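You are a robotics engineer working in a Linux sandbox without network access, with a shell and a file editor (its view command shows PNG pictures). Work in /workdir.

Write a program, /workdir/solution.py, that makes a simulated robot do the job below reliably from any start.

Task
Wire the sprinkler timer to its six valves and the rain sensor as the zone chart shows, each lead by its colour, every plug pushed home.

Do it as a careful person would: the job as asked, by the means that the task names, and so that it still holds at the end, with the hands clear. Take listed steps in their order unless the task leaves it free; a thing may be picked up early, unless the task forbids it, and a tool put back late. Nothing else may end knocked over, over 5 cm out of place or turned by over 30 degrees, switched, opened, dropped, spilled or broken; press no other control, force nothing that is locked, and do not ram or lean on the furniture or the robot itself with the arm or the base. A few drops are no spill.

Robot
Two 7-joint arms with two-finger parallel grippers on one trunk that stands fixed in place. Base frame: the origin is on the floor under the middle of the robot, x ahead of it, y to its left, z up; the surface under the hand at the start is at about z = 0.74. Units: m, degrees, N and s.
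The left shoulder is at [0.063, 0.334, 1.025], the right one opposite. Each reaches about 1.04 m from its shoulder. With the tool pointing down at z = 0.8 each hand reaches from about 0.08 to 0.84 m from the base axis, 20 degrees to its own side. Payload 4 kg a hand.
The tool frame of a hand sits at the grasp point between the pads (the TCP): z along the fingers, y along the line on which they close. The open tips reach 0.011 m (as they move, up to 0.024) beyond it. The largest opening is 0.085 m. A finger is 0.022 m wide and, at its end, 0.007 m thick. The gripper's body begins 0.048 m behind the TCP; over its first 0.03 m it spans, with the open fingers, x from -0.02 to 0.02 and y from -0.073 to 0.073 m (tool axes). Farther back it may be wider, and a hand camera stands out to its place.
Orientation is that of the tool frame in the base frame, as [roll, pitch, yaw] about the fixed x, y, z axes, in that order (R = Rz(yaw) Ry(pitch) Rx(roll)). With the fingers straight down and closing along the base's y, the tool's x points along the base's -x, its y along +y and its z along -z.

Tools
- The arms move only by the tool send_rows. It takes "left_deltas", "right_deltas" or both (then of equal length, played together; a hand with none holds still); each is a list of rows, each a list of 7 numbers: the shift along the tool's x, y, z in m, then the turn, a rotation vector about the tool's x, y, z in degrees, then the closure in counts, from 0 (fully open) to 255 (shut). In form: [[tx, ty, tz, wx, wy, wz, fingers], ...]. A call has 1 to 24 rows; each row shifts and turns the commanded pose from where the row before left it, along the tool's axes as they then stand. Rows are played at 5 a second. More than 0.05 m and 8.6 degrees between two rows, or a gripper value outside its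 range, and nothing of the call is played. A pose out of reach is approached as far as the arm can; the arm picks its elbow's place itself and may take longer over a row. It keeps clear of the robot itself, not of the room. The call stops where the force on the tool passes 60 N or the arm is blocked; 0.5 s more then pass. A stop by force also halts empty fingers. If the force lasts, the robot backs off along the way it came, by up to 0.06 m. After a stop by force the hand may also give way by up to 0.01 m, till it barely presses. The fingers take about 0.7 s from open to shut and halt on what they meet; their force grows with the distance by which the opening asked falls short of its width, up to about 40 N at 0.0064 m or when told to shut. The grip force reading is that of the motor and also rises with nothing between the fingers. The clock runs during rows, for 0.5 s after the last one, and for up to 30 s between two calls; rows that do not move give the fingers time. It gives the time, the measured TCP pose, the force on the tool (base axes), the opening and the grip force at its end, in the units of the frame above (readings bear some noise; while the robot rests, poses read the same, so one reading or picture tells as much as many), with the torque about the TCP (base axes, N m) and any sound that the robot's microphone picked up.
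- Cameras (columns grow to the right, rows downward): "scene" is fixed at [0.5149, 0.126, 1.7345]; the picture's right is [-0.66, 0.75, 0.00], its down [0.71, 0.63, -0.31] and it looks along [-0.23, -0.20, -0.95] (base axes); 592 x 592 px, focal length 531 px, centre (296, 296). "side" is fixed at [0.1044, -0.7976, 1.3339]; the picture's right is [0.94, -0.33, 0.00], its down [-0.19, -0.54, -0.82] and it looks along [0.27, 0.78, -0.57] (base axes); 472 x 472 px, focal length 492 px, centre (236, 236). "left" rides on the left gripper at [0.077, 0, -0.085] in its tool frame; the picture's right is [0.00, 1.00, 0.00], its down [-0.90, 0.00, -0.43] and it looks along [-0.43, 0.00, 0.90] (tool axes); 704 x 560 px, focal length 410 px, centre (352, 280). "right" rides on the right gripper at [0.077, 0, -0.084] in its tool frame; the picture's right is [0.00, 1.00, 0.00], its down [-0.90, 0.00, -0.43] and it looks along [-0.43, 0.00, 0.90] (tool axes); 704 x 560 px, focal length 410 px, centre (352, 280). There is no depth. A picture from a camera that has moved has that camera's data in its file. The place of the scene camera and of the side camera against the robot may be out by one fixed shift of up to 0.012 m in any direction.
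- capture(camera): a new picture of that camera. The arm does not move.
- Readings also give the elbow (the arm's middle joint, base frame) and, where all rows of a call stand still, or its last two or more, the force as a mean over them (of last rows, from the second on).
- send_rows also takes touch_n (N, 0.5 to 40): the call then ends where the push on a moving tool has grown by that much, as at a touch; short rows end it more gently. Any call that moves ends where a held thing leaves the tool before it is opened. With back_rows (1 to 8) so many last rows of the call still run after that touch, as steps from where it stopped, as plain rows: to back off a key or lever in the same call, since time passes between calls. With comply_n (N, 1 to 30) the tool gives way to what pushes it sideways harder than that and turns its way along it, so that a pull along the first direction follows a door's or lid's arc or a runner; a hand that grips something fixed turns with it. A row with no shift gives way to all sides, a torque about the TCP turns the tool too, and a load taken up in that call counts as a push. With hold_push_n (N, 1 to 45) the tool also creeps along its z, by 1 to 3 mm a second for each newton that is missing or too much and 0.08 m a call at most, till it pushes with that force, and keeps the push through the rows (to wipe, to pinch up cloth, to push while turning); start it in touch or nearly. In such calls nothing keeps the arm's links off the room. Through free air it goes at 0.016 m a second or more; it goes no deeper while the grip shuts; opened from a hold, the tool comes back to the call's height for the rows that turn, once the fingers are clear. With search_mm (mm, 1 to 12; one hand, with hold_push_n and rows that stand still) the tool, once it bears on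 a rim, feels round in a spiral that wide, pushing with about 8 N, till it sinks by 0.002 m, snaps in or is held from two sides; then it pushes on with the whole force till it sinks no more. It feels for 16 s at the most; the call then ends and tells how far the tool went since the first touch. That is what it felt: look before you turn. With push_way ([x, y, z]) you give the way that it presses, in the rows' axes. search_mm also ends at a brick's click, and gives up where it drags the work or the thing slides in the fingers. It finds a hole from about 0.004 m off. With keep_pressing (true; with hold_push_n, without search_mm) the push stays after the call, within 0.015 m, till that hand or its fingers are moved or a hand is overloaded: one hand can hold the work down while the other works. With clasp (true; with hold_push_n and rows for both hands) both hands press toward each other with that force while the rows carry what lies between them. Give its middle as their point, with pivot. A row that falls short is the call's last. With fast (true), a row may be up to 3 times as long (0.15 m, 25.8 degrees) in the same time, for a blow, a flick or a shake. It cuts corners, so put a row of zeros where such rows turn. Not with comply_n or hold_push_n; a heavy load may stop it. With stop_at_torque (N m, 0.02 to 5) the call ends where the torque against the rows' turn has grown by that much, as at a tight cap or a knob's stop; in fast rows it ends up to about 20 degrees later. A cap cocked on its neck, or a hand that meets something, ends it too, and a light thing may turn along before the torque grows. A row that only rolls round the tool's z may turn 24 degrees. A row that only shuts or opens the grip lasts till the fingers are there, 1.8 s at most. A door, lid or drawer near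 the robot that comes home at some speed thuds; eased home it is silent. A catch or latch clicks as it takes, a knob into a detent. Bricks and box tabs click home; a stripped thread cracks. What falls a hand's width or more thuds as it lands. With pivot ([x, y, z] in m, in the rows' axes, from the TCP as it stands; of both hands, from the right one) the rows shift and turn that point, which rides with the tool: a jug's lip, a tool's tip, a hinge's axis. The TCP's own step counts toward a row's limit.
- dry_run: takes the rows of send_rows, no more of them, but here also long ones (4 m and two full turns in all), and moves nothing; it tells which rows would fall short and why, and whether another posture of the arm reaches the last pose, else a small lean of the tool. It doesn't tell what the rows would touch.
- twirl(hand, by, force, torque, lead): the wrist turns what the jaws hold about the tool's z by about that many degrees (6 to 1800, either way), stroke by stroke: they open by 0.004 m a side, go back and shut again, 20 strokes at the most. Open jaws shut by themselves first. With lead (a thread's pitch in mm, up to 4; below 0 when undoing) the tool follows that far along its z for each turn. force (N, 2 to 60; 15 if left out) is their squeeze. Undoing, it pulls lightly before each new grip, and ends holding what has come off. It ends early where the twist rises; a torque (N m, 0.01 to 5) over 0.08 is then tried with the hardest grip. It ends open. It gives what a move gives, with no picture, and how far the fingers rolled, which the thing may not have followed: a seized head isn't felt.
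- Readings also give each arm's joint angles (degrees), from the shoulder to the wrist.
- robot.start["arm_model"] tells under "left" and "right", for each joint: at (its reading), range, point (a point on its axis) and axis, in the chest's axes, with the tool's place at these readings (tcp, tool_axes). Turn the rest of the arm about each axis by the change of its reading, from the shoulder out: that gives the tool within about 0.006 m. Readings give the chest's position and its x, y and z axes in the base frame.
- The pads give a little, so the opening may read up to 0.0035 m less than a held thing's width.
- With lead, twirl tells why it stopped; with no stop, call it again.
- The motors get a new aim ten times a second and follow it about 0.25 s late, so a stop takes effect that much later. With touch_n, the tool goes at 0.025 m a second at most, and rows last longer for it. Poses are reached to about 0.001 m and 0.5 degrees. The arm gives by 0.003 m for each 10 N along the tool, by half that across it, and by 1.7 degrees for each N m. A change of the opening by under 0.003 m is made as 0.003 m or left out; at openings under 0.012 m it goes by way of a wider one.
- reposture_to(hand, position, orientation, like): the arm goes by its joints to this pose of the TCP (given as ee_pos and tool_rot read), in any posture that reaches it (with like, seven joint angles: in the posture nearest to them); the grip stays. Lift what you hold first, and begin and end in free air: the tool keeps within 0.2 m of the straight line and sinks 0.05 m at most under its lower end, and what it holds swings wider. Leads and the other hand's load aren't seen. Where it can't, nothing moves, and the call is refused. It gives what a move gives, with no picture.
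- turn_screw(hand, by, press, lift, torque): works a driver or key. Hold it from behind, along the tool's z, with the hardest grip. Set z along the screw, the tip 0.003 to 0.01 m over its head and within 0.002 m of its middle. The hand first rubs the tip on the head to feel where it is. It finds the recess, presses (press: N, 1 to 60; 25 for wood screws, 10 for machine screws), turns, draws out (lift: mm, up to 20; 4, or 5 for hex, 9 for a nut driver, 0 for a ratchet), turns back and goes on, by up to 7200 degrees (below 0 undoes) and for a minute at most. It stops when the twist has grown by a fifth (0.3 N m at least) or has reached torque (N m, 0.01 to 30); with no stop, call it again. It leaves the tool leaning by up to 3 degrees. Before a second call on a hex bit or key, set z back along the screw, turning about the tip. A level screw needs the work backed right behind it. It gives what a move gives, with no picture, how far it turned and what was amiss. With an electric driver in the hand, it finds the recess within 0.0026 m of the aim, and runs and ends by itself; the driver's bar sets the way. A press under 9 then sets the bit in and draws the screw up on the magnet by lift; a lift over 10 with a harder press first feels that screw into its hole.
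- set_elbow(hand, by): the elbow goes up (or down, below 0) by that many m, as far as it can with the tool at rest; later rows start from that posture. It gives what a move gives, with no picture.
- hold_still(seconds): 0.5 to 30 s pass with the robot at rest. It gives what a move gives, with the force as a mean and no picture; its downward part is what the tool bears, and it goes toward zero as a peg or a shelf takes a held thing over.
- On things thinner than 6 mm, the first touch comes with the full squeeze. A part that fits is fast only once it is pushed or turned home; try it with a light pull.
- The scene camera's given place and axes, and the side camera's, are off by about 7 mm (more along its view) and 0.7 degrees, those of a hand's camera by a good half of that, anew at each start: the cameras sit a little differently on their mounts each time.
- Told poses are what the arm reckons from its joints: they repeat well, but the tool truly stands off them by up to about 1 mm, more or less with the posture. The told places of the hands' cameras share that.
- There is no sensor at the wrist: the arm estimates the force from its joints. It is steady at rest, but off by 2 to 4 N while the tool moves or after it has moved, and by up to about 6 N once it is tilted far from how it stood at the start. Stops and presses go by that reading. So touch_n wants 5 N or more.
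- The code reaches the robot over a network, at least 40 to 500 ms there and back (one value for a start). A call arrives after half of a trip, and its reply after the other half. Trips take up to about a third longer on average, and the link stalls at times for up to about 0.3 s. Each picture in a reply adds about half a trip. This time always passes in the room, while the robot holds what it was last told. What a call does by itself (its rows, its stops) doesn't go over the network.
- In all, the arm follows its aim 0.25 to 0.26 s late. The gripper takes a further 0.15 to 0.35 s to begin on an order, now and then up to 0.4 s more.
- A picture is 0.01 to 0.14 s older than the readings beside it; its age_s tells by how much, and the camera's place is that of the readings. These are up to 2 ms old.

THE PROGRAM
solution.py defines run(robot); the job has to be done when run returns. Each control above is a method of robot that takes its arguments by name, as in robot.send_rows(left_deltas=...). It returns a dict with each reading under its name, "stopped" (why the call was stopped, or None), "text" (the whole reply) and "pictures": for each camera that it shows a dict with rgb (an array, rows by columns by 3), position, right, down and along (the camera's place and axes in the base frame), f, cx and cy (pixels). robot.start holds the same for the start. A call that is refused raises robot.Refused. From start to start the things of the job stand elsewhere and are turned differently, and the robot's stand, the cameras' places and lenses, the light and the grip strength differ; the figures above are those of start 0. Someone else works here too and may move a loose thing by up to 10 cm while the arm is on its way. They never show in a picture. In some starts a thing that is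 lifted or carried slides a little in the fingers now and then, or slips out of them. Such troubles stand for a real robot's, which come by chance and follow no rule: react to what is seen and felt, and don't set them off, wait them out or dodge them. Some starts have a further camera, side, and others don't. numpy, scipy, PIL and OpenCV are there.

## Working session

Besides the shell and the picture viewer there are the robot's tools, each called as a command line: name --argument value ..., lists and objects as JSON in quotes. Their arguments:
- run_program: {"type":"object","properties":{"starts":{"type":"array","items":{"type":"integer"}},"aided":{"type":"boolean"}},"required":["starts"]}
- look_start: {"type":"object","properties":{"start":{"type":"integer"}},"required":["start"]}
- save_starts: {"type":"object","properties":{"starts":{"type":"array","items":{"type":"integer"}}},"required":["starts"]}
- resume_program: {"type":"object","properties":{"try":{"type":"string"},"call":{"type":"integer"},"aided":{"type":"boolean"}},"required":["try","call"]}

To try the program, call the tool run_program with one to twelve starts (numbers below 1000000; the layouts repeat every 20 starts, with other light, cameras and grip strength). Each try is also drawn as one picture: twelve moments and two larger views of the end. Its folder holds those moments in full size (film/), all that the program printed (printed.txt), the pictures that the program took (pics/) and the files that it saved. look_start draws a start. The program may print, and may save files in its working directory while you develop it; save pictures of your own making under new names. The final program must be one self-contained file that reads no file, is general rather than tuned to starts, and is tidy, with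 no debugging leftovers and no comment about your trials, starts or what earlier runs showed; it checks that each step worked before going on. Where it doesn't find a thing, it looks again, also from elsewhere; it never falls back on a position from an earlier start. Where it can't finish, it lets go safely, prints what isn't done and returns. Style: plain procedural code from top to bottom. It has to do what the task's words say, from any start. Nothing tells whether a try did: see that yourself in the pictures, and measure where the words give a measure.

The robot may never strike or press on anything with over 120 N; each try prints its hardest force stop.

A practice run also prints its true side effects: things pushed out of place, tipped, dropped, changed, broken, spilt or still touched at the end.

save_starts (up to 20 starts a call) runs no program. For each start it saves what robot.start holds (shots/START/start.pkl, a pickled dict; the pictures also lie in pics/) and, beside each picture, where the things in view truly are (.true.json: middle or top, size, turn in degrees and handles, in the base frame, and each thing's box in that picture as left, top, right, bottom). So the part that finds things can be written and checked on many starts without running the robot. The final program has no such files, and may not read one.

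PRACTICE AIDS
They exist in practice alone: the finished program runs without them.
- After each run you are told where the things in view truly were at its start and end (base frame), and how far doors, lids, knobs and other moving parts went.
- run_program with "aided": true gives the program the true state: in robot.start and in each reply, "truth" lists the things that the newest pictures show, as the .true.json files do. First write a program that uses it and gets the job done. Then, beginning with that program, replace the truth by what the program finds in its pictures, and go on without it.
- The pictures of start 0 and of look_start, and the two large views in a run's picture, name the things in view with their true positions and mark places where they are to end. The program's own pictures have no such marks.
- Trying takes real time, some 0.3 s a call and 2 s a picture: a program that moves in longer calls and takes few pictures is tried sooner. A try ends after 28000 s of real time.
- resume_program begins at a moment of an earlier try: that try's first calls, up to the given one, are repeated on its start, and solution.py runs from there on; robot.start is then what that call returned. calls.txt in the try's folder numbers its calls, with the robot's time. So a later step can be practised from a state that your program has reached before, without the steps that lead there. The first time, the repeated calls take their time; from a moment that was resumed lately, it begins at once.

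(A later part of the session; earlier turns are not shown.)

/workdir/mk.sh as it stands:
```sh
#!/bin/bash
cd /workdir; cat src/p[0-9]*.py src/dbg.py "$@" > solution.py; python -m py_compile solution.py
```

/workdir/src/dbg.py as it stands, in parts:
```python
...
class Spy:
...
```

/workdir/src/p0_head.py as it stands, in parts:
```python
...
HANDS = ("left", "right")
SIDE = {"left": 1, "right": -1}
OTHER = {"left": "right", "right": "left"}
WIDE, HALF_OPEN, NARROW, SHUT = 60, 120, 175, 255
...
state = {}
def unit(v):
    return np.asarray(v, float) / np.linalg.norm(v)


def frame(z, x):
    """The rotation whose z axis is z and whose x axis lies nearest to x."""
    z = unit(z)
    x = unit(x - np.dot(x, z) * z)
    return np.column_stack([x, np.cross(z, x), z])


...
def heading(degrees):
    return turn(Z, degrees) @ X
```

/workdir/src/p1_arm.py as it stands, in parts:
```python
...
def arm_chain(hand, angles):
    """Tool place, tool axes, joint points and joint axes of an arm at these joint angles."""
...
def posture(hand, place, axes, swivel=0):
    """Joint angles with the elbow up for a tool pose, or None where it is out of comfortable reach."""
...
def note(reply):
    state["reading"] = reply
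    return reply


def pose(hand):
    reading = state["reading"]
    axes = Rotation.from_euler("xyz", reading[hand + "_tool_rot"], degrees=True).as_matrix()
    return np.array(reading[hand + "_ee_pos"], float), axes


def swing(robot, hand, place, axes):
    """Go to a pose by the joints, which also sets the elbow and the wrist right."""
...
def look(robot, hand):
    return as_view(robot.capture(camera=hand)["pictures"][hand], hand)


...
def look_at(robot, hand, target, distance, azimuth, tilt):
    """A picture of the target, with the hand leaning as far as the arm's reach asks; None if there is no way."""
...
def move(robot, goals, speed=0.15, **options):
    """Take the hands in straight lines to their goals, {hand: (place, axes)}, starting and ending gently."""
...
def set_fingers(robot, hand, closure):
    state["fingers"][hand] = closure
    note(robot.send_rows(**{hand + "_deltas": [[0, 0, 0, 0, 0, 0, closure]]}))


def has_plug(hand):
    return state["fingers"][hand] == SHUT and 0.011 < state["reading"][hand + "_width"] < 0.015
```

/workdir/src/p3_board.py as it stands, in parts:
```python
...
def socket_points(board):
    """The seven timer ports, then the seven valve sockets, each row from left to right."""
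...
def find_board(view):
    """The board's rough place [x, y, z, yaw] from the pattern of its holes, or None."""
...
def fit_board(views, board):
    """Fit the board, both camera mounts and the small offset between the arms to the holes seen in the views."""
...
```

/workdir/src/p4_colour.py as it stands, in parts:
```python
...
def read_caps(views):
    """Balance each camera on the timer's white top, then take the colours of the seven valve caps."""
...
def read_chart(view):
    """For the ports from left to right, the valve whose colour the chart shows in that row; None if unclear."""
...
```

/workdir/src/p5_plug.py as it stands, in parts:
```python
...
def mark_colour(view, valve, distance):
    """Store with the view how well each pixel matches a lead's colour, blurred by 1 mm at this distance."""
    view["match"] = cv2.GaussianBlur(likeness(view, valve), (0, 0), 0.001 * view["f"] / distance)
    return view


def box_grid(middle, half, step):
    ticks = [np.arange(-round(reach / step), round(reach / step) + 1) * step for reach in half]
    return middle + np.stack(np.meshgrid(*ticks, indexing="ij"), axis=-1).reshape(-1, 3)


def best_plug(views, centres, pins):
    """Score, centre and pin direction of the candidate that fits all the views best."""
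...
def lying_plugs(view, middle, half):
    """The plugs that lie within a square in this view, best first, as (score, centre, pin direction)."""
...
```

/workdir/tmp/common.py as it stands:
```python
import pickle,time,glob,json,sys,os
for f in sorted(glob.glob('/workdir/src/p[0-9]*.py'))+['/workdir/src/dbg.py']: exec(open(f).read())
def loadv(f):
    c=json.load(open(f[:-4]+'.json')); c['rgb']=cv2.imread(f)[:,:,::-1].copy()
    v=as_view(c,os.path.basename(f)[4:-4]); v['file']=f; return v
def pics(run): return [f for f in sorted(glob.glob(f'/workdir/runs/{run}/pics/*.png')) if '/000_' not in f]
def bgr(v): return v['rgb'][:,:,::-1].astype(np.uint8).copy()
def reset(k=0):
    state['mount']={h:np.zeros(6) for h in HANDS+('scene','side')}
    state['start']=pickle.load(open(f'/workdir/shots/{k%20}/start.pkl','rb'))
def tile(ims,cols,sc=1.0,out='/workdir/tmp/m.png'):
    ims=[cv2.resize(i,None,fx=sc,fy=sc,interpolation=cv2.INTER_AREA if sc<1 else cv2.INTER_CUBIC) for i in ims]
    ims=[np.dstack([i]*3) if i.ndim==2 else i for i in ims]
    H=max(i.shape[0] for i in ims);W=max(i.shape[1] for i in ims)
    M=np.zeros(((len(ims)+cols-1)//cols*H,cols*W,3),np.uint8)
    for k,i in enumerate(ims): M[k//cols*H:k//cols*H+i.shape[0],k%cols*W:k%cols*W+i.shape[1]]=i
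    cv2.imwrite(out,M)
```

```bash
cd /workdir && cat > tmp/t6.py <<'E'
exec(open('/workdir/tmp/common.py').read())
reset(0)
def front_grip(centre, pin, approach): return centre + 0.014 * pin - 0.0185 * approach, frame(approach, pin)
def rear_grip(centre, pin, camera_side): return centre - 0.0225 * pin, frame(pin, camera_side)
def links(hand,p,R,sw=0):
    q=posture(hand,p,R,sw)
    if q is None: return None,None
    _,_,P,_=arm_chain(hand,q)
    pts=[P[0],P[1],P[3],P[5],p-0.2*R[:,2]]
    return np.concatenate([np.linspace(a,b,8) for a,b in zip(pts,pts[1:])]),q
def clear(a,b): return np.linalg.norm(a[:,None]-b[None],axis=2).min()
def config(A,H,psi,th):
    s=SIDE[A]; f=heading(s*psi); n=heading(s*(psi-90)); a=np.sin(np.radians(th))*f-np.cos(np.radians(th))*Z
    return a,n,f
def test(A,x,y,psi,th):
    B=OTHER[A]; s=SIDE[A]; H=np.array([x,y*s,0.92]); a,n,f=config(A,H,psi,th)
    la,qa=links(A,*front_grip(H,a,n)); lb,qb=links(B,*rear_grip(H,a,Z))
    Hh=H+0.27*Z
    lb2,qb2=links(B,*rear_grip(Hh,a,Z)); c=Hh-0.04*f-0.29*Z
    la2,qa2=links(A,*front_grip(c,-Z,n)); la3,qa3=links(A,*front_grip(c-0.1*n,-Z,n))
    if any(l is None for l in (la,lb,lb2,la2,la3)): return None,[l is None for l in (la,lb,lb2,la2,la3)]
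    return min(clear(la,lb),clear(la2,lb2)),(qa,qb,qb2,qa2)
if __name__=='__main__':
  for th in (40,55):
    for x in (0.36,0.42,0.48):
      for y in (0.12,0.22,0.32,0.42):
        out=[]
        for psi in (0,15,30,45):
            c,q=test('left',x,y,psi,th)
            out.append(f'{psi}:'+(f'{c:.2f} q6 {abs(q[0][5]):.0f}/{abs(q[1][5]):.0f}/{abs(q[2][5]):.0f}/{abs(q[3][5]):.0f}' if c else ''.join('X' if v else '.' for v in q)))
        print(th,x,y,' | '.join(f'{o:26s}' for o in out))
E
python tmp/t6.py
```

```text
40 0.36 0.12 0:0.26 q6 87/53/86/82      | 15:...X.                   | 30:X..XX                   | 45:X..XX                  
40 0.36 0.22 0:0.18 q6 91/62/96/85      | 15:0.23 q6 84/47/80/77     | 30:X..X.                   | 45:X..XX                  
40 0.36 0.32 0:..X..                    | 15:..X..                   | 30:0.21 q6 84/40/78/76     | 45:...X.                  
40 0.36 0.42 0:.XX.X                    | 15:.XX..                   | 30:..X..                   | 45:..X..                  
40 0.42 0.12 0:0.27 q6 91/50/83/87      | 15:0.32 q6 89/36/70/87     | 30:X..XX                   | 45:X..XX                  
40 0.42 0.22 0:0.20 q6 95/59/94/90      | 15:0.25 q6 89/44/78/84     | 30:0.30 q6 86/29/65/82     | 45:X..XX                  
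40 0.42 0.32 0:..X..                    | 15:..X..                   | 30:0.24 q6 88/38/78/83     | 45:...X.                  
40 0.42 0.42 0:.XX.X                    | 15:.XX..                   | 30:..X..                   | 45:..X..                  
40 0.48 0.12 0:0.27 q6 93/47/80/91      | 15:0.32 q6 90/33/67/89     | 30:0.32 q6 94/18/56/99     | 45:X..XX                  
40 0.48 0.22 0:..X..                    | 15:0.27 q6 92/41/77/88     | 30:0.32 q6 89/26/64/88     | 45:...XX                  
40 0.48 0.32 0:..X..                    | 15:..X..                   | 30:..X..                   | 45:0.32 q6 89/24/69/87    
40 0.48 0.42 0:XXX.X                    | 15:.XX..                   | 30:..X..                   | 45:..X..                  
55 0.36 0.12 0:0.23 q6 88/61/83/82      | 15:...X.                   | 30:X..XX                   | 45:X..XX                  
55 0.36 0.22 0:0.14 q6 91/67/88/85      | 15:0.20 q6 84/52/71/77     | 30:X..X.                   | 45:X..XX                  
55 0.36 0.32 0:..X..                    | 15:0.12 q6 92/57/78/85     | 30:0.17 q6 84/41/59/76     | 45:...X.                  
55 0.36 0.42 0:.XX.X                    | 15:..X..                   | 30:0.12 q6 94/45/70/88     | 45:0.17 q6 87/27/50/80    
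55 0.42 0.12 0:0.24 q6 91/57/77/87      | 15:0.31 q6 89/46/60/87     | 30:X..XX                   | 45:X..XX                  
55 0.42 0.22 0:0.16 q6 95/63/84/90      | 15:0.23 q6 89/48/66/84     | 30:0.29 q6 86/35/47/82     | 45:X..XX                  
55 0.42 0.32 0:..X..                    | 15:0.15 q6 95/53/74/90     | 30:0.21 q6 88/36/55/83     | 45:...X.                  
55 0.42 0.42 0:.XX.X                    | 15:..X..                   | 30:..X..                   | 45:0.22 q6 89/23/49/84    
55 0.48 0.12 0:0.25 q6 94/53/72/91      | 15:0.32 q6 90/41/54/89     | 30:0.32 q6 94/32/36/99     | 45:X..XX                  
55 0.48 0.22 0:0.18 q6 99/59/80/95      | 15:0.25 q6 92/44/61/88     | 30:0.32 q6 89/30/43/88     | 45:...XX                  
55 0.48 0.32 0:..X..                    | 15:0.18 q6 97/49/72/93     | 30:0.25 q6 91/32/52/87     | 45:0.32 q6 89/17/36/87    
55 0.48 0.42 0:XXX.X                    | 15:..X..                   | 30:..X..                   | 45:0.26 q6 91/19/50/87    
```

```bash
cd /workdir && cat > src/t_full.py <<'E'
def front_grip(centre, pin, approach):
    return centre + 0.014 * pin - 0.0185 * approach, frame(approach, pin)


def rear_grip(centre, pin, camera_side):
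    return centre - 0.0225 * pin, frame(pin, camera_side)


def shifted(tool_pose, shift):
    return tool_pose[0] + shift, tool_pose[1]


def arm_line(hand, place, axes):
    angles = posture(hand, place, axes)
    if angles is None:
        return None
    corners = [*arm_chain(hand, angles)[2][[0, 1, 3, 5]], place - 0.2 * axes[:, 2]]
    return np.concatenate([np.linspace(a, b, 8) for a, b in zip(corners, corners[1:])])


def clearance(poses):
    lines = [arm_line(hand, *poses[hand]) for hand in HANDS]
    if any(line is None for line in lines):
        return 0
    return np.linalg.norm(lines[0][:, None] - lines[1], axis=2).min()


def plan_meeting(A, wish):
    s = SIDE[A]; B = OTHER[A]
    for share in np.linspace(0, 1, 11):
        options = []
        for psi in range(0, 51, 10):
            f, n = heading(s * psi), heading(s * (psi - 90))
            a = np.sin(np.radians(55)) * f - np.cos(np.radians(55)) * Z
            H = (1 - share) * (wish + 0.04 * f) + share * np.array([0.46, 0.22 * s, 0]); H[2] = 0.91
            c = H - 0.04 * f - 0.015 * Z
            options.append((min(clearance({A: front_grip(H, a, n), B: rear_grip(H, a, Z)}),
                                clearance({A: front_grip(c, -Z, n), B: rear_grip(H + 0.28 * Z, a, Z)})), psi, H, a, n, f))
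        best = max(options, key=lambda o: o[0])
        if best[0] > 0.2:
            break
    print('MEET', share, best[:3])
    return best[2:]


def survey(robot):
    swing(robot,'right',np.array([0.42,-0.42,1.05]),frame(-Z,X))
    v=look_at(robot,'left',np.array([0.43,-0.04,0.80]),0.42,180,25)
    b=find_board(v); print('BOARD',b)
    c=np.array([b[0],b[1],0.80])
    chart=look_at(robot,'left',c+0.26*X+0.05*Z,0.42,180,50)
    vs=[v]+[look_at(robot,'left',c,0.31,az,25) for az in (-90,0,90)]
    swing(robot,'left',np.array([0.42,0.36,1.10]),frame(-Z,X))
    vs+=[look_at(robot,'right',c,0.31,az,25) for az in (-90,0,90)]
    print(fit_board(vs+[chart],b),state['board'],state['mount'])
    read_caps(vs)
    state['chart']=read_chart(chart); print(state['chart'])


def handover(robot,A,B,c,a,n):
    g=rear_grip(c,a,np.cross(n,a)*SIDE[A])
    state['fingers'][B]=HALF_OPEN
    move(robot,{B:shifted(g,-0.05*a)})
    look(robot,B)
    move(robot,{B:g},0.06)
    set_fingers(robot,B,SHUT); print('   forceA',state['reading'][A+'_contact_force'])
    set_fingers(robot,A,NARROW)
    move(robot,{A:shifted(pose(A),-0.12*n)},0.12)
    look(robot,B)
    return has_plug(B)


def insert(robot,B,socket,ahead):
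    g=rear_grip(socket+0.012*Z,-Z,ahead)
    look(robot,B)
    move(robot,{B:shifted(g,0.03*Z)},0.08)
    move(robot,{B:shifted(g,0.014*Z)},0.04)
    r=note(robot.send_rows(**{B+'_deltas':[[0,0,0,0,0,0,SHUT]]*3},hold_push_n=35,search_mm=5))
    print('SEAT',(pose(B)[0]-g[0])*1000,'snap' in r['text'])
    look(robot,B)
    set_fingers(robot,B,NARROW)
    move(robot,{B:shifted(pose(B),0.03*Z)},0.06)
    move(robot,{B:shifted(pose(B),0.12*Z)},0.12)
    return 'snap' in r['text']


def wire(robot,A,valve):
    B=OTHER[A]; s=SIDE[A]
    state['colour']=['red','green','yellow','blue','orange','purple','white'][valve]
    print('==== LEAD',state['colour'])
    P=socket_points(state['board'][B]); port=P[state['chart'].index(valve)]; sock=P[7+valve]
    ahead=heading(state['board'][B][3]); b=state['board'][A]
    move(robot,{B:(np.array([0.42,b[1]-0.15*s,1.08]),pose(B)[1])})
    swing(robot,A,np.array([b[0],b[1]+0.20*s,1.0]),frame(-Z,-s*Y))
    set_fingers(robot,A,NARROW)
    v=mark_colour(look(robot,A),valve,0.35)
    plugs=lying_plugs(v,np.array([b[0],b[1]+0.33*s,b[2]+0.0155]),0.22); print('PLUGS',plugs)
    plugs.sort(key=lambda p:abs(p[1][0]-0.44))
    _,c,a=plugs[-1]; other=plugs[0][1]
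    H,ah,n,f=plan_meeting(A,other+0.02*s*Y)
    swing(robot,B,*shifted(rear_grip(H,ah,Z),-0.22*s*Y+0.1*Z))
    move(robot,{A:shifted(front_grip(c,a,-Z),0.09*Z)})
    v2=mark_colour(look(robot,A),valve,0.2)
    sc,c2,a2=lying_plugs(v2,c,0.012)[0]; print('NEAR',sc,c2,a2,(c2-c)*1000)
    g=front_grip(c2,a2,-Z)
    move(robot,{A:shifted(g,0.018*Z)})
    move(robot,{A:shifted(g,-0.004*Z)},0.02,touch_n=6)
    print('TOUCH',(pose(A)[0]-g[0])*1000,(pose(A)[1].T@g[1]).round(3)[2])
    move(robot,{A:shifted(pose(A),0.002*Z)},0.02)
    set_fingers(robot,A,SHUT)
    move(robot,{A:shifted(pose(A),0.13*Z-0.03*a2)},0.12)
    look(robot,A)
    if not has_plug(A): return False
    move(robot,{A:front_grip(H,ah,n)},0.12)
    if not handover(robot,A,B,H,ah,n): return False
    guess=H-0.04*f-0.015*Z
    g=front_grip(guess,-Z,n)
    state['fingers'][A]=0
    move(robot,{B:shifted(pose(B),0.28*Z),A:shifted(g,-0.12*n+0.07*Z)},0.06)
    for k in range(3): v1=mark_colour(look(robot,A),valve,0.2)
    print('GUESS',guess)
    move(robot,{A:shifted(g,-0.06*n)},0.1)
    v2=mark_colour(look(robot,A),valve,0.18)
    pins=[unit(i*f-Z) for i in (-0.15,-0.07,0,0.07,0.15)]
    sc,c,a=best_plug([v1,v2],box_grid(guess,(0.04,0.04,0.03),0.002),pins)
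    print('DANGLE',sc,c,a,None if c is None else ((c-guess)@f,(c-guess)@n,(c-guess)[2]))
    if sc<0.6: c=guess
    g=front_grip(c-0.008*-n,-Z,n)
    move(robot,{A:g},0.08)
    set_fingers(robot,A,SHUT)
    look(robot,A)
    if not has_plug(A): return False
    n2=-s*Y
    move(robot,{A:shifted(pose(A),0.12*Z-0.06*n)},0.1)
    W=np.array([port[0]-0.07,port[1]+0.14*s,1.0])
    move(robot,{B:rear_grip(port+0.24*Z,-Z,ahead),A:front_grip(W+0.05*Z,-Z,n2)},0.1)
    move(robot,{B:rear_grip(port+0.12*Z,-Z,ahead),A:front_grip(W,-Z,n2)},0.1)
    if not insert(robot,B,port,ahead): return False
    H2=np.array([port[0]-0.08,port[1]+0.02*s,0.98])
    move(robot,{B:shifted(rear_grip(H2,-Z,X),-0.04*s*Y+0.09*Z)})
    move(robot,{A:front_grip(H2,-Z,n2)},0.08)
    if not handover(robot,A,B,H2+0.008*-n2,-Z,n2): return False
    move(robot,{A:shifted(pose(A),0.1*s*Y+0.08*Z)})
    move(robot,{B:rear_grip(sock+0.10*Z,-Z,ahead)},0.08)
    ok=insert(robot,B,sock,ahead)
    move(robot,{B:(np.array([port[0]-0.09,state['board'][B][1],1.05]),pose(B)[1])})
    look(robot,B)
    if 'side' in state['start']['pictures']: robot.capture(camera='side')
    return ok


def run(robot):
    robot=Spy(robot)
    state.update(start=robot.start, reading=robot.start, mount={h:np.zeros(6) for h in HANDS},fingers={h:0 for h in HANDS})
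    survey(robot)
    for A,valve in (('right',5),('right',1),('right',4),('left',3),('left',6),('left',0),('left',2)):
        if not wire(robot,A,valve): print('FAILED'); break
    print('\n'*60)
E
./mk.sh src/t_full.py; python - <<'E'
exec(open('/workdir/tmp/common.py').read())
exec(open('/workdir/src/t_full.py').read())
reset(0)
import time
for A,w in (('right',(0.47,-0.40)),('right',(0.30,-0.40)),('left',(0.27,0.12)),('left',(0.545,0.22)),('left',(0.33,0.32))):
    t=time.time(); H,a,n,f=plan_meeting(A,np.array([*w,0.755])); print(time.time()-t, np.cross(n,a)*SIDE[A])
E
```

```text
MEET 0.0 (np.float64(0.28924133395829593), 50, array([ 0.4957, -0.4306,  0.91  ]))
0.03727841377258301 [ 0.3687 -0.4394  0.8192]
MEET 0.30000000000000004 (np.float64(0.21850536934548834), 50, array([ 0.366 , -0.3674,  0.91  ]))
0.15694451332092285 [ 0.3687 -0.4394  0.8192]
MEET 0.0 (np.float64(0.22058416243004383), 0, array([0.31, 0.12, 0.91]))
0.03471112251281738 [0.5736 0.     0.8192]
MEET 0.0 (np.float64(0.3219852481092884), 30, array([0.5796, 0.24  , 0.91  ]))
0.048603057861328125 [0.4967 0.2868 0.8192]
MEET 0.1 (np.float64(0.206978113852037), 40, array([0.3706, 0.3331, 0.91  ]))
0.08517718315124512 [0.4394 0.3687 0.8192]
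```

run_program --starts '[0,16,9]' --aided true

```text
start 0: the program ran to its end; ended at 322 s after 162 calls; force stops 0; side effects: none; picture: runs/011_start0/film.png
truly, at the start (base frame, m): orange lead middle [0.365, -0.431, 0.752]; orange plug middle [0.342, -0.331, 0.755], turned -159.0 degrees; orange plug middle [0.378, -0.33, 0.755], turned -51.0 degrees; yellow lead middle [0.319, 0.238, 0.752]; yellow plug middle [0.301, 0.138, 0.755], turned -106.0 degrees; yellow plug middle [0.337, 0.138, 0.755], turned -66.0 degrees; red lead middle [0.387, 0.239, 0.752]; red plug middle [0.369, 0.138, 0.755], turned -49.0 degrees; red plug middle [0.405, 0.138, 0.755], turned -82.0 degrees; white lead middle [0.454, 0.239, 0.752]; white plug middle [0.437, 0.138, 0.755], turned -72.0 degrees; white plug middle [0.473, 0.139, 0.755], turned -30.0 degrees; green lead middle [0.433, -0.427, 0.752]; green plug middle [0.41, -0.328, 0.755], turned -74.0 degrees; green plug middle [0.446, -0.326, 0.755], turned 5.0 degrees; blue lead middle [0.523, 0.239, 0.752]
truly, at the end (base frame, m): orange lead middle [0.366, -0.429, 0.752]; orange plug middle [0.345, -0.329, 0.755], turned 72.0 degrees; orange plug middle [0.38, -0.328, 0.755], turned -36.0 degrees; yellow lead middle [0.319, 0.238, 0.752]; yellow plug middle [0.301, 0.138, 0.755], turned -106.0 degrees; yellow plug middle [0.337, 0.138, 0.755], turned -66.0 degrees; red lead middle [0.387, 0.239, 0.752]; red plug middle [0.369, 0.138, 0.755], turned -49.0 degrees; red plug middle [0.405, 0.138, 0.755], turned -82.0 degrees; white lead middle [0.454, 0.239, 0.752]; white plug middle [0.437, 0.138, 0.755], turned -72.0 degrees; white plug middle [0.473, 0.139, 0.755], turned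 -30.0 degrees; green lead middle [0.396, 0.049, 0.839]; green plug middle [0.471, 0.016, 0.802], turned 90.0 degrees; green plug middle [0.362, -0.003, 0.833], turned 91.0 degrees; blue lead middle [0.523, 0.239, 0.752]
] F [-1.1, -0.8, 2.0] w 0.0129 q [-10, 54, -13, 128, -88, 80, 1] 
  #133 278.8 send l [0.3918, -0.0122, 1.0522] [-180, 0, 0] F [0.6, 1.4, -0.3] w 0.0449 q [69, 25, 37, 77, -15, 83, -33] 
  #134 capture left
        T [([0.471, 0.016, 0.802], 0), ([0.392, -0.017, 0.974], 1)]
  #135 281.2 send l [0.3918, -0.0113, 1.0028] [-180, 0, 0] F [-0.1, 0.2, 0.8] w 0.0449 q [69, 27, 36, 84, -16, 74, -32] 
  #136 283.0 send l [0.391, -0.0143, 1.0028] [180, 0, 0] F [1.3, -2.7, 0.8] w 0.0131 q [69, 27, 36, 84, -16, 74, -32] 
   forceA [-0.9, 4.7, 0.4]
  #137 285.5 send r [0.3902, -0.0187, 0.9656] [-176, 90, -86] F [0.3, -1.6, 1.4] w 0.0265 q [-10, 54, -13, 128, -88, 79, 1] 
  #138 287.6 send r [0.392, -0.1423, 0.9651] [-12, 90, 78] F [-1.2, -0.7, 1.1] w 0.0265 q [-24, 53, -5, 124, -69, 88, -4] 
  #139 capture left
        T [([0.471, 0.016, 0.802], 0), ([0.391, -0.012, 0.972], 3)]
  #140 290.0 send r [0.3915, -0.2425, 1.0457] [25, 90, 115] F [0.1, -2.2, 2.2] w 0.0265 q [-34, 42, -1, 116, -58, 102, -19] 
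  #141 291.9 send l [0.3643, -0.0024, 0.9396] [-180, 0, 0] F [2.0, 2.1, 0.9] w 0.0131 q [70, 27, 34, 96, -17, 62, -32] 
  #142 capture left
        T [([0.471, 0.016, 0.802], 0), ([0.364, -0.003, 0.909], 3)]
  #143 294.2 send l [0.3636, -0.0024, 0.8816] [-180, 0, 0] F [0.0, 0.8, 0.5] w 0.0131 q [69, 32, 31, 101, -20, 53, -30] 
  #144 295.5 send l [0.3647, -0.0028, 0.8698] [180, 0, 0] F [-1.2, 0.9, 10.4] w 0.0131 q [68, 33, 32, 102, -22, 52, -27] 
  #145 312.7 send l [0.3629, -0.0029, 0.8615] [180, -1, 1] F [10.7, -0.3, 3.4] w 0.0129 q [68, 33, 31, 103, -21, 49, -29] ['the left tool went since the first touch: [-0.0023, -0.001, -0.0054]']
SEAT [-1.2064 -0.596   9.8292] False
  #146 capture left
        T [([0.471, 0.016, 0.802], 0), ([0.362, -0.003, 0.833], 4)]
  #147 315.1 send l [0.3628, -0.0029, 0.8618] [180, -1, 1] F [0.4, 1.4, -1.0] w 0.0269 q [68, 33, 31, 103, -21, 49, -29] 
  #148 316.5 send l [0.3545, -0.0015, 0.8872] [180, 0, 0] F [0.0, 1.7, -3.7] w 0.0269 q [69, 30, 31, 102, -19, 54, -30] 
  #149 318.5 send l [0.3546, -0.0013, 1.008] [180, 0, 0] F [0.8, 0.9, -2.1] w 0.0269 q [71, 22, 33, 90, -13, 72, -36] 
  #150 320.3 send l [0.3825, -0.092, 1.0488] [-180, 0, 0] F [0.2, 2.7, -1.2] w 0.0269 q [69, 33, 33, 64, -17, 88, -41] 
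  #151 capture left
        T [([0.471, 0.016, 0.802], 0), ([0.362, -0.003, 0.833], 3)]
  #152 capture side
        T [([0.471, 0.016, 0.802], 0), ([0.362, -0.003, 0.833], 3)]
FAILED

start 16: the program ran to its end; ended at 158 s after 72 calls; force stops 0; side effects: sz purple lead a is still touched; picture: runs/011_start16/film.png
truly, at the start (base frame, m): orange lead middle [0.363, -0.272, 0.752]; orange plug middle [0.334, -0.174, 0.755], turned -155.0 degrees; orange plug middle [0.369, -0.17, 0.755], turned -48.0 degrees; yellow lead middle [0.318, 0.397, 0.752]; yellow plug middle [0.3, 0.297, 0.755], turned -106.0 degrees; yellow plug middle [0.336, 0.297, 0.755], turned -66.0 degrees; red lead middle [0.386, 0.398, 0.752]; red plug middle [0.368, 0.297, 0.755], turned -49.0 degrees; red plug middle [0.404, 0.297, 0.755], turned -82.0 degrees; white lead middle [0.454, 0.398, 0.752]; white plug middle [0.436, 0.297, 0.755], turned -72.0 degrees; white plug middle [0.472, 0.297, 0.755], turned -30.0 degrees; green lead middle [0.43, -0.264, 0.752]; green plug middle [0.401, -0.166, 0.755], turned -70.0 degrees; green plug middle [0.437, -0.162, 0.755], turned 8.0 degrees; blue lead middle [0.522, 0.398, 0.752]
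truly, at the end (base frame, m): orange lead middle [0.363, -0.272, 0.752]; orange plug middle [0.334, -0.174, 0.755], turned 73.0 degrees; orange plug middle [0.369, -0.17, 0.755], turned 52.0 degrees; yellow lead middle [0.318, 0.397, 0.752]; yellow plug middle [0.3, 0.297, 0.755], turned -106.0 degrees; yellow plug middle [0.336, 0.297, 0.755], turned -66.0 degrees; red lead middle [0.386, 0.398, 0.752]; red plug middle [0.368, 0.297, 0.755], turned -49.0 degrees; red plug middle [0.404, 0.297, 0.755], turned -82.0 degrees; white lead middle [0.454, 0.398, 0.752]; white plug middle [0.436, 0.297, 0.755], turned -72.0 degrees; white plug middle [0.472, 0.297, 0.755], turned -30.0 degrees; green lead middle [0.43, -0.264, 0.752]; green plug middle [0.401, -0.166, 0.755], turned 67.0 degrees; green plug middle [0.437, -0.162, 0.755], turned 156.0 degrees; blue lead middle [0.522, 0.398, 0.752]
, -23, 145, -74, 62, 18] 
  #50 capture right
        T []
  #51 capture right
        T []
  #52 capture right
        T []
GUESS [ 0.4675 -0.1816  0.895 ]
  #53 117.8 send r [0.4169, -0.2418, 0.8807] [-152, 90, -102] F [-0.6, 1.5, 0.2] w 0.085 q [-66, 81, -25, 141, -89, 58, 36] 
  #54 capture right
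        T []
DANGLE 0.6275259233531303 [ 0.4655 -0.1416  0.891 ] [-0.0535  0.0449 -0.9976] (np.float64(-0.02724359327369954), np.float64(0.029356202505386047), np.float64(-0.0040000000000000036))
  #55 120.3 send r [0.4587, -0.15, 0.8771] [155, 90, -155] F [-1.7, -0.6, 2.5] w 0.085 q [-47, 88, -34, 142, -114, 64, 54] 
  #56 122.4 send r [0.4585, -0.1502, 0.8771] [142, 90, -168] F [-1.6, -0.7, 2.7] w 0.0133 q [-47, 88, -34, 142, -114, 65, 54] 
  #57 capture right
        T []
  #58 124.5 send r [0.4511, -0.1599, 0.9023] [-32, 90, 18] F [-1.8, 0.9, -0.2] w 0.0133 q [-59, 94, -48, 145, -123, 48, 63] ['right hand out of reach, approached as far as the arm can: row 3 (row 3: joint 4 at its end (1 is at the shoulder); short by 0.024 m and 0.0']
  #59 128.8 send l [0.5199, 0.0711, 1.0525] [180, 0, -3] F [-0.8, -1.5, -0.2] w 0.0129 q [55, 36, 52, 65, -28, 91, -6] 
  #59 128.8 send r [0.4493, -0.0886, 1.0353] [103, 90, -167] F [-1.1, 1.3, -1.8] w 0.0133 q [-48, 112, -114, 115, -128, -41, 42] 
  #60 131.0 send l [0.5198, 0.0687, 0.9315] [180, 0, -4] F [0.3, -0.7, -0.1] w 0.0129 q [57, 42, 50, 80, -32, 73, -1] 
  #60 131.0 send r [0.4491, -0.0883, 0.9865] [-79, 90, 11] F [-2.2, 1.3, 0.3] w 0.0133 q [-51, 114, -105, 115, -132, -39, 52] 
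  #61 capture left
        T []
  #62 133.0 send l [0.5192, 0.0697, 0.8542] [180, 0, -4] F [-0.6, -1.5, -1.6] w 0.0129 q [55, 46, 46, 87, -36, 62, 2] 
  #63 134.1 send l [0.5186, 0.07, 0.8386] [-180, 0, -4] F [-0.2, -1.1, -0.6] w 0.0129 q [55, 48, 46, 87, -38, 61, 3] 
  #64 151.6 send l [0.5198, 0.0696, 0.8312] [-180, 0, -3] F [2.8, 0.8, 7.5] w 0.0129 q [54, 48, 44, 88, -36, 59, 2] ['the left tool went since the first touch: [0.0006, -0.0004, -0.0025]']
SEAT [ 0.6513 -0.1928  6.9772] False
  #65 capture left
        T []
  #66 153.8 send l [0.5198, 0.0696, 0.8311] [-180, 0, -3] F [0.8, -1.8, -0.8] w 0.0269 q [54, 48, 44, 88, -36, 59, 2] 
  #67 155.1 send l [0.5164, 0.0677, 0.8569] [180, 0, -3] F [0.1, -1.0, -1.1] w 0.0269 q [55, 46, 44, 86, -34, 62, 0] 
  #68 157.8 send l [0.5162, 0.0673, 0.9765] [-180, 0, -3] F [-0.4, -0.1, -1.5] w 0.0269 q [56, 38, 48, 76, -28, 78, -5] 
FAILED

start 9: the program ran to its end; ended at 121 s after 57 calls; force stops 0; side effects: sz purple lead b is still touched; picture: runs/011_start9/film.png
truly, at the start (base frame, m): orange lead middle [0.309, -0.476, 0.752]; orange plug middle [0.286, -0.376, 0.755], turned -159.0 degrees; orange plug middle [0.322, -0.375, 0.755], turned -52.0 degrees; yellow lead middle [0.253, 0.197, 0.752]; yellow plug middle [0.24, 0.096, 0.755], turned -103.0 degrees; yellow plug middle [0.276, 0.098, 0.755], turned -63.0 degrees; red lead middle [0.321, 0.201, 0.752]; red plug middle [0.308, 0.1, 0.755], turned -46.0 degrees; red plug middle [0.344, 0.102, 0.755], turned -79.0 degrees; white lead middle [0.388, 0.205, 0.752]; white plug middle [0.376, 0.104, 0.755], turned -69.0 degrees; white plug middle [0.412, 0.106, 0.755], turned -27.0 degrees; green lead middle [0.377, -0.473, 0.752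]; green plug middle [0.354, -0.373, 0.755], turned -74.0 degrees; green plug middle [0.39, -0.372, 0.755], turned 4.0 degrees; blue lead middle [0.457, 0.209, 0.752]
truly, at the end (base frame, m): orange lead middle [0.309, -0.476, 0.752]; orange plug middle [0.286, -0.376, 0.755], turned 71.0 degrees; orange plug middle [0.322, -0.375, 0.755], turned 48.0 degrees; yellow lead middle [0.253, 0.197, 0.752]; yellow plug middle [0.24, 0.096, 0.755], turned -103.0 degrees; yellow plug middle [0.276, 0.098, 0.755], turned -63.0 degrees; red lead middle [0.321, 0.201, 0.752]; red plug middle [0.308, 0.1, 0.755], turned -46.0 degrees; red plug middle [0.344, 0.102, 0.755], turned -79.0 degrees; white lead middle [0.388, 0.205, 0.752]; white plug middle [0.376, 0.104, 0.755], turned -69.0 degrees; white plug middle [0.412, 0.106, 0.755], turned -27.0 degrees; green lead middle [0.377, -0.473, 0.752]; green plug middle [0.354, -0.373, 0.755], turned 62.0 degrees; green plug middle [0.39, -0.372, 0.755], turned 148.0 degrees; blue lead middle [0.457, 0.209, 0.752]
ed; the commanded pose now lies on the row's line, as far "]
TOUCH [ 0.1021  0.023  -0.3678] [-0.002  0.002  1.   ]
  #36 86.3 send r [0.4579, -0.3553, 0.7747] [180, 0, 93] F [-1.5, 0.3, 1.0] w 0.0273 q [-4, 37, 0, 116, 1, 28, 96] 
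  #37 87.6 send r [0.458, -0.3553, 0.7748] [180, 0, 93] F [-1.4, 0.6, 0.9] w 0.0128 q [-4, 37, -1, 116, 1, 28, 96] 
  #38 89.4 send r [0.4594, -0.3853, 0.9054] [180, 0, 93] F [-0.5, -0.7, 0.2] w 0.0128 q [-10, 22, -2, 107, 1, 50, 100] 
  #39 capture right
        T []
  #40 95.1 send r [0.4448, -0.4311, 0.9019] [-96, 11, -27] F [2.3, -1.7, 0.7] w 0.0128 q [-53, 60, 6, 104, -61, 97, 68] 
  #41 97.8 send r [0.4409, -0.4424, 0.9015] [-90, 35, -50] F [0.3, -1.8, 0.0] w 0.0132 q [-60, 63, 8, 123, -76, 95, 62] 
  #42 100.0 send l [0.4101, -0.3753, 0.9513] [-180, -55, -50] F [-0.4, 0.3, -0.3] w 0.0451 q [86, 47, 30, 84, -50, 0, 24] 
  #43 capture left
        T []
  #44 101.9 send l [0.4362, -0.4067, 0.9226] [180, -55, -50] F [-1.3, 0.2, 1.4] w 0.0451 q [84, 54, 31, 75, -51, 4, 22] 
  #45 104.0 send l [0.4363, -0.4063, 0.9225] [180, -55, -50] F [-1.6, -0.1, 1.7] w 0.0128 q [84, 54, 31, 75, -51, 4, 22] 
   forceA [-0.7, -1.1, 0.0]
  #46 105.3 send r [0.4419, -0.4422, 0.9015] [-90, 35, -50] F [0.4, -0.8, 0.7] w 0.0268 q [-59, 63, 8, 123, -77, 95, 62] 
  #47 107.1 send r [0.3493, -0.5195, 0.9009] [-90, 35, -50] F [0.5, -1.9, -0.6] w 0.0268 q [-74, 63, 12, 114, -61, 100, 58] 
  #48 capture left
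        T []
  #49 112.8 send l [0.4366, -0.4062, 1.2027] [180, -55, -50] F [0.2, -0.1, 0.5] w 0.0128 q [88, 46, 60, 45, -41, 49, 1] 
  #49 112.8 send r [0.3159, -0.4796, 0.951] [-84, 90, -44] F [0.0, -3.1, -1.2] w 0.0851 q [-74, 56, 18, 125, -55, 102, 8] 
  #50 capture right
        T []
  #51 capture right
        T []
  #52 capture right
        T []
GUESS [ 0.4224 -0.3903  0.895 ]
  #53 116.0 send r [0.3622, -0.4411, 0.8808] [51, 90, 91] F [0.8, -2.9, -1.0] w 0.0851 q [-69, 68, 12, 126, -65, 95, 17] 
  #54 capture right
        T []
DANGLE 0.2808291699317307 [ 0.3864 -0.3883  0.881 ] [-0.0954  0.1136 -0.9889] (np.float64(-0.024672442834953394), np.float64(-0.026292024732910157), np.float64(-0.014000000000000012))
  #55 117.9 send r [0.4144, -0.3959, 0.8808] [36, 90, 77] F [0.3, -2.2, 0.6] w 0.0851 q [-61, 69, 6, 130, -75, 91, 20] 
  #56 120.6 send r [0.4142, -0.3963, 0.8807] [43, 90, 83] F [0.3, -2.1, 0.6] w 0.0 q [-61, 69, 6, 130, -75, 91, 20] 
  #57 capture right
        T []
FAILED
```

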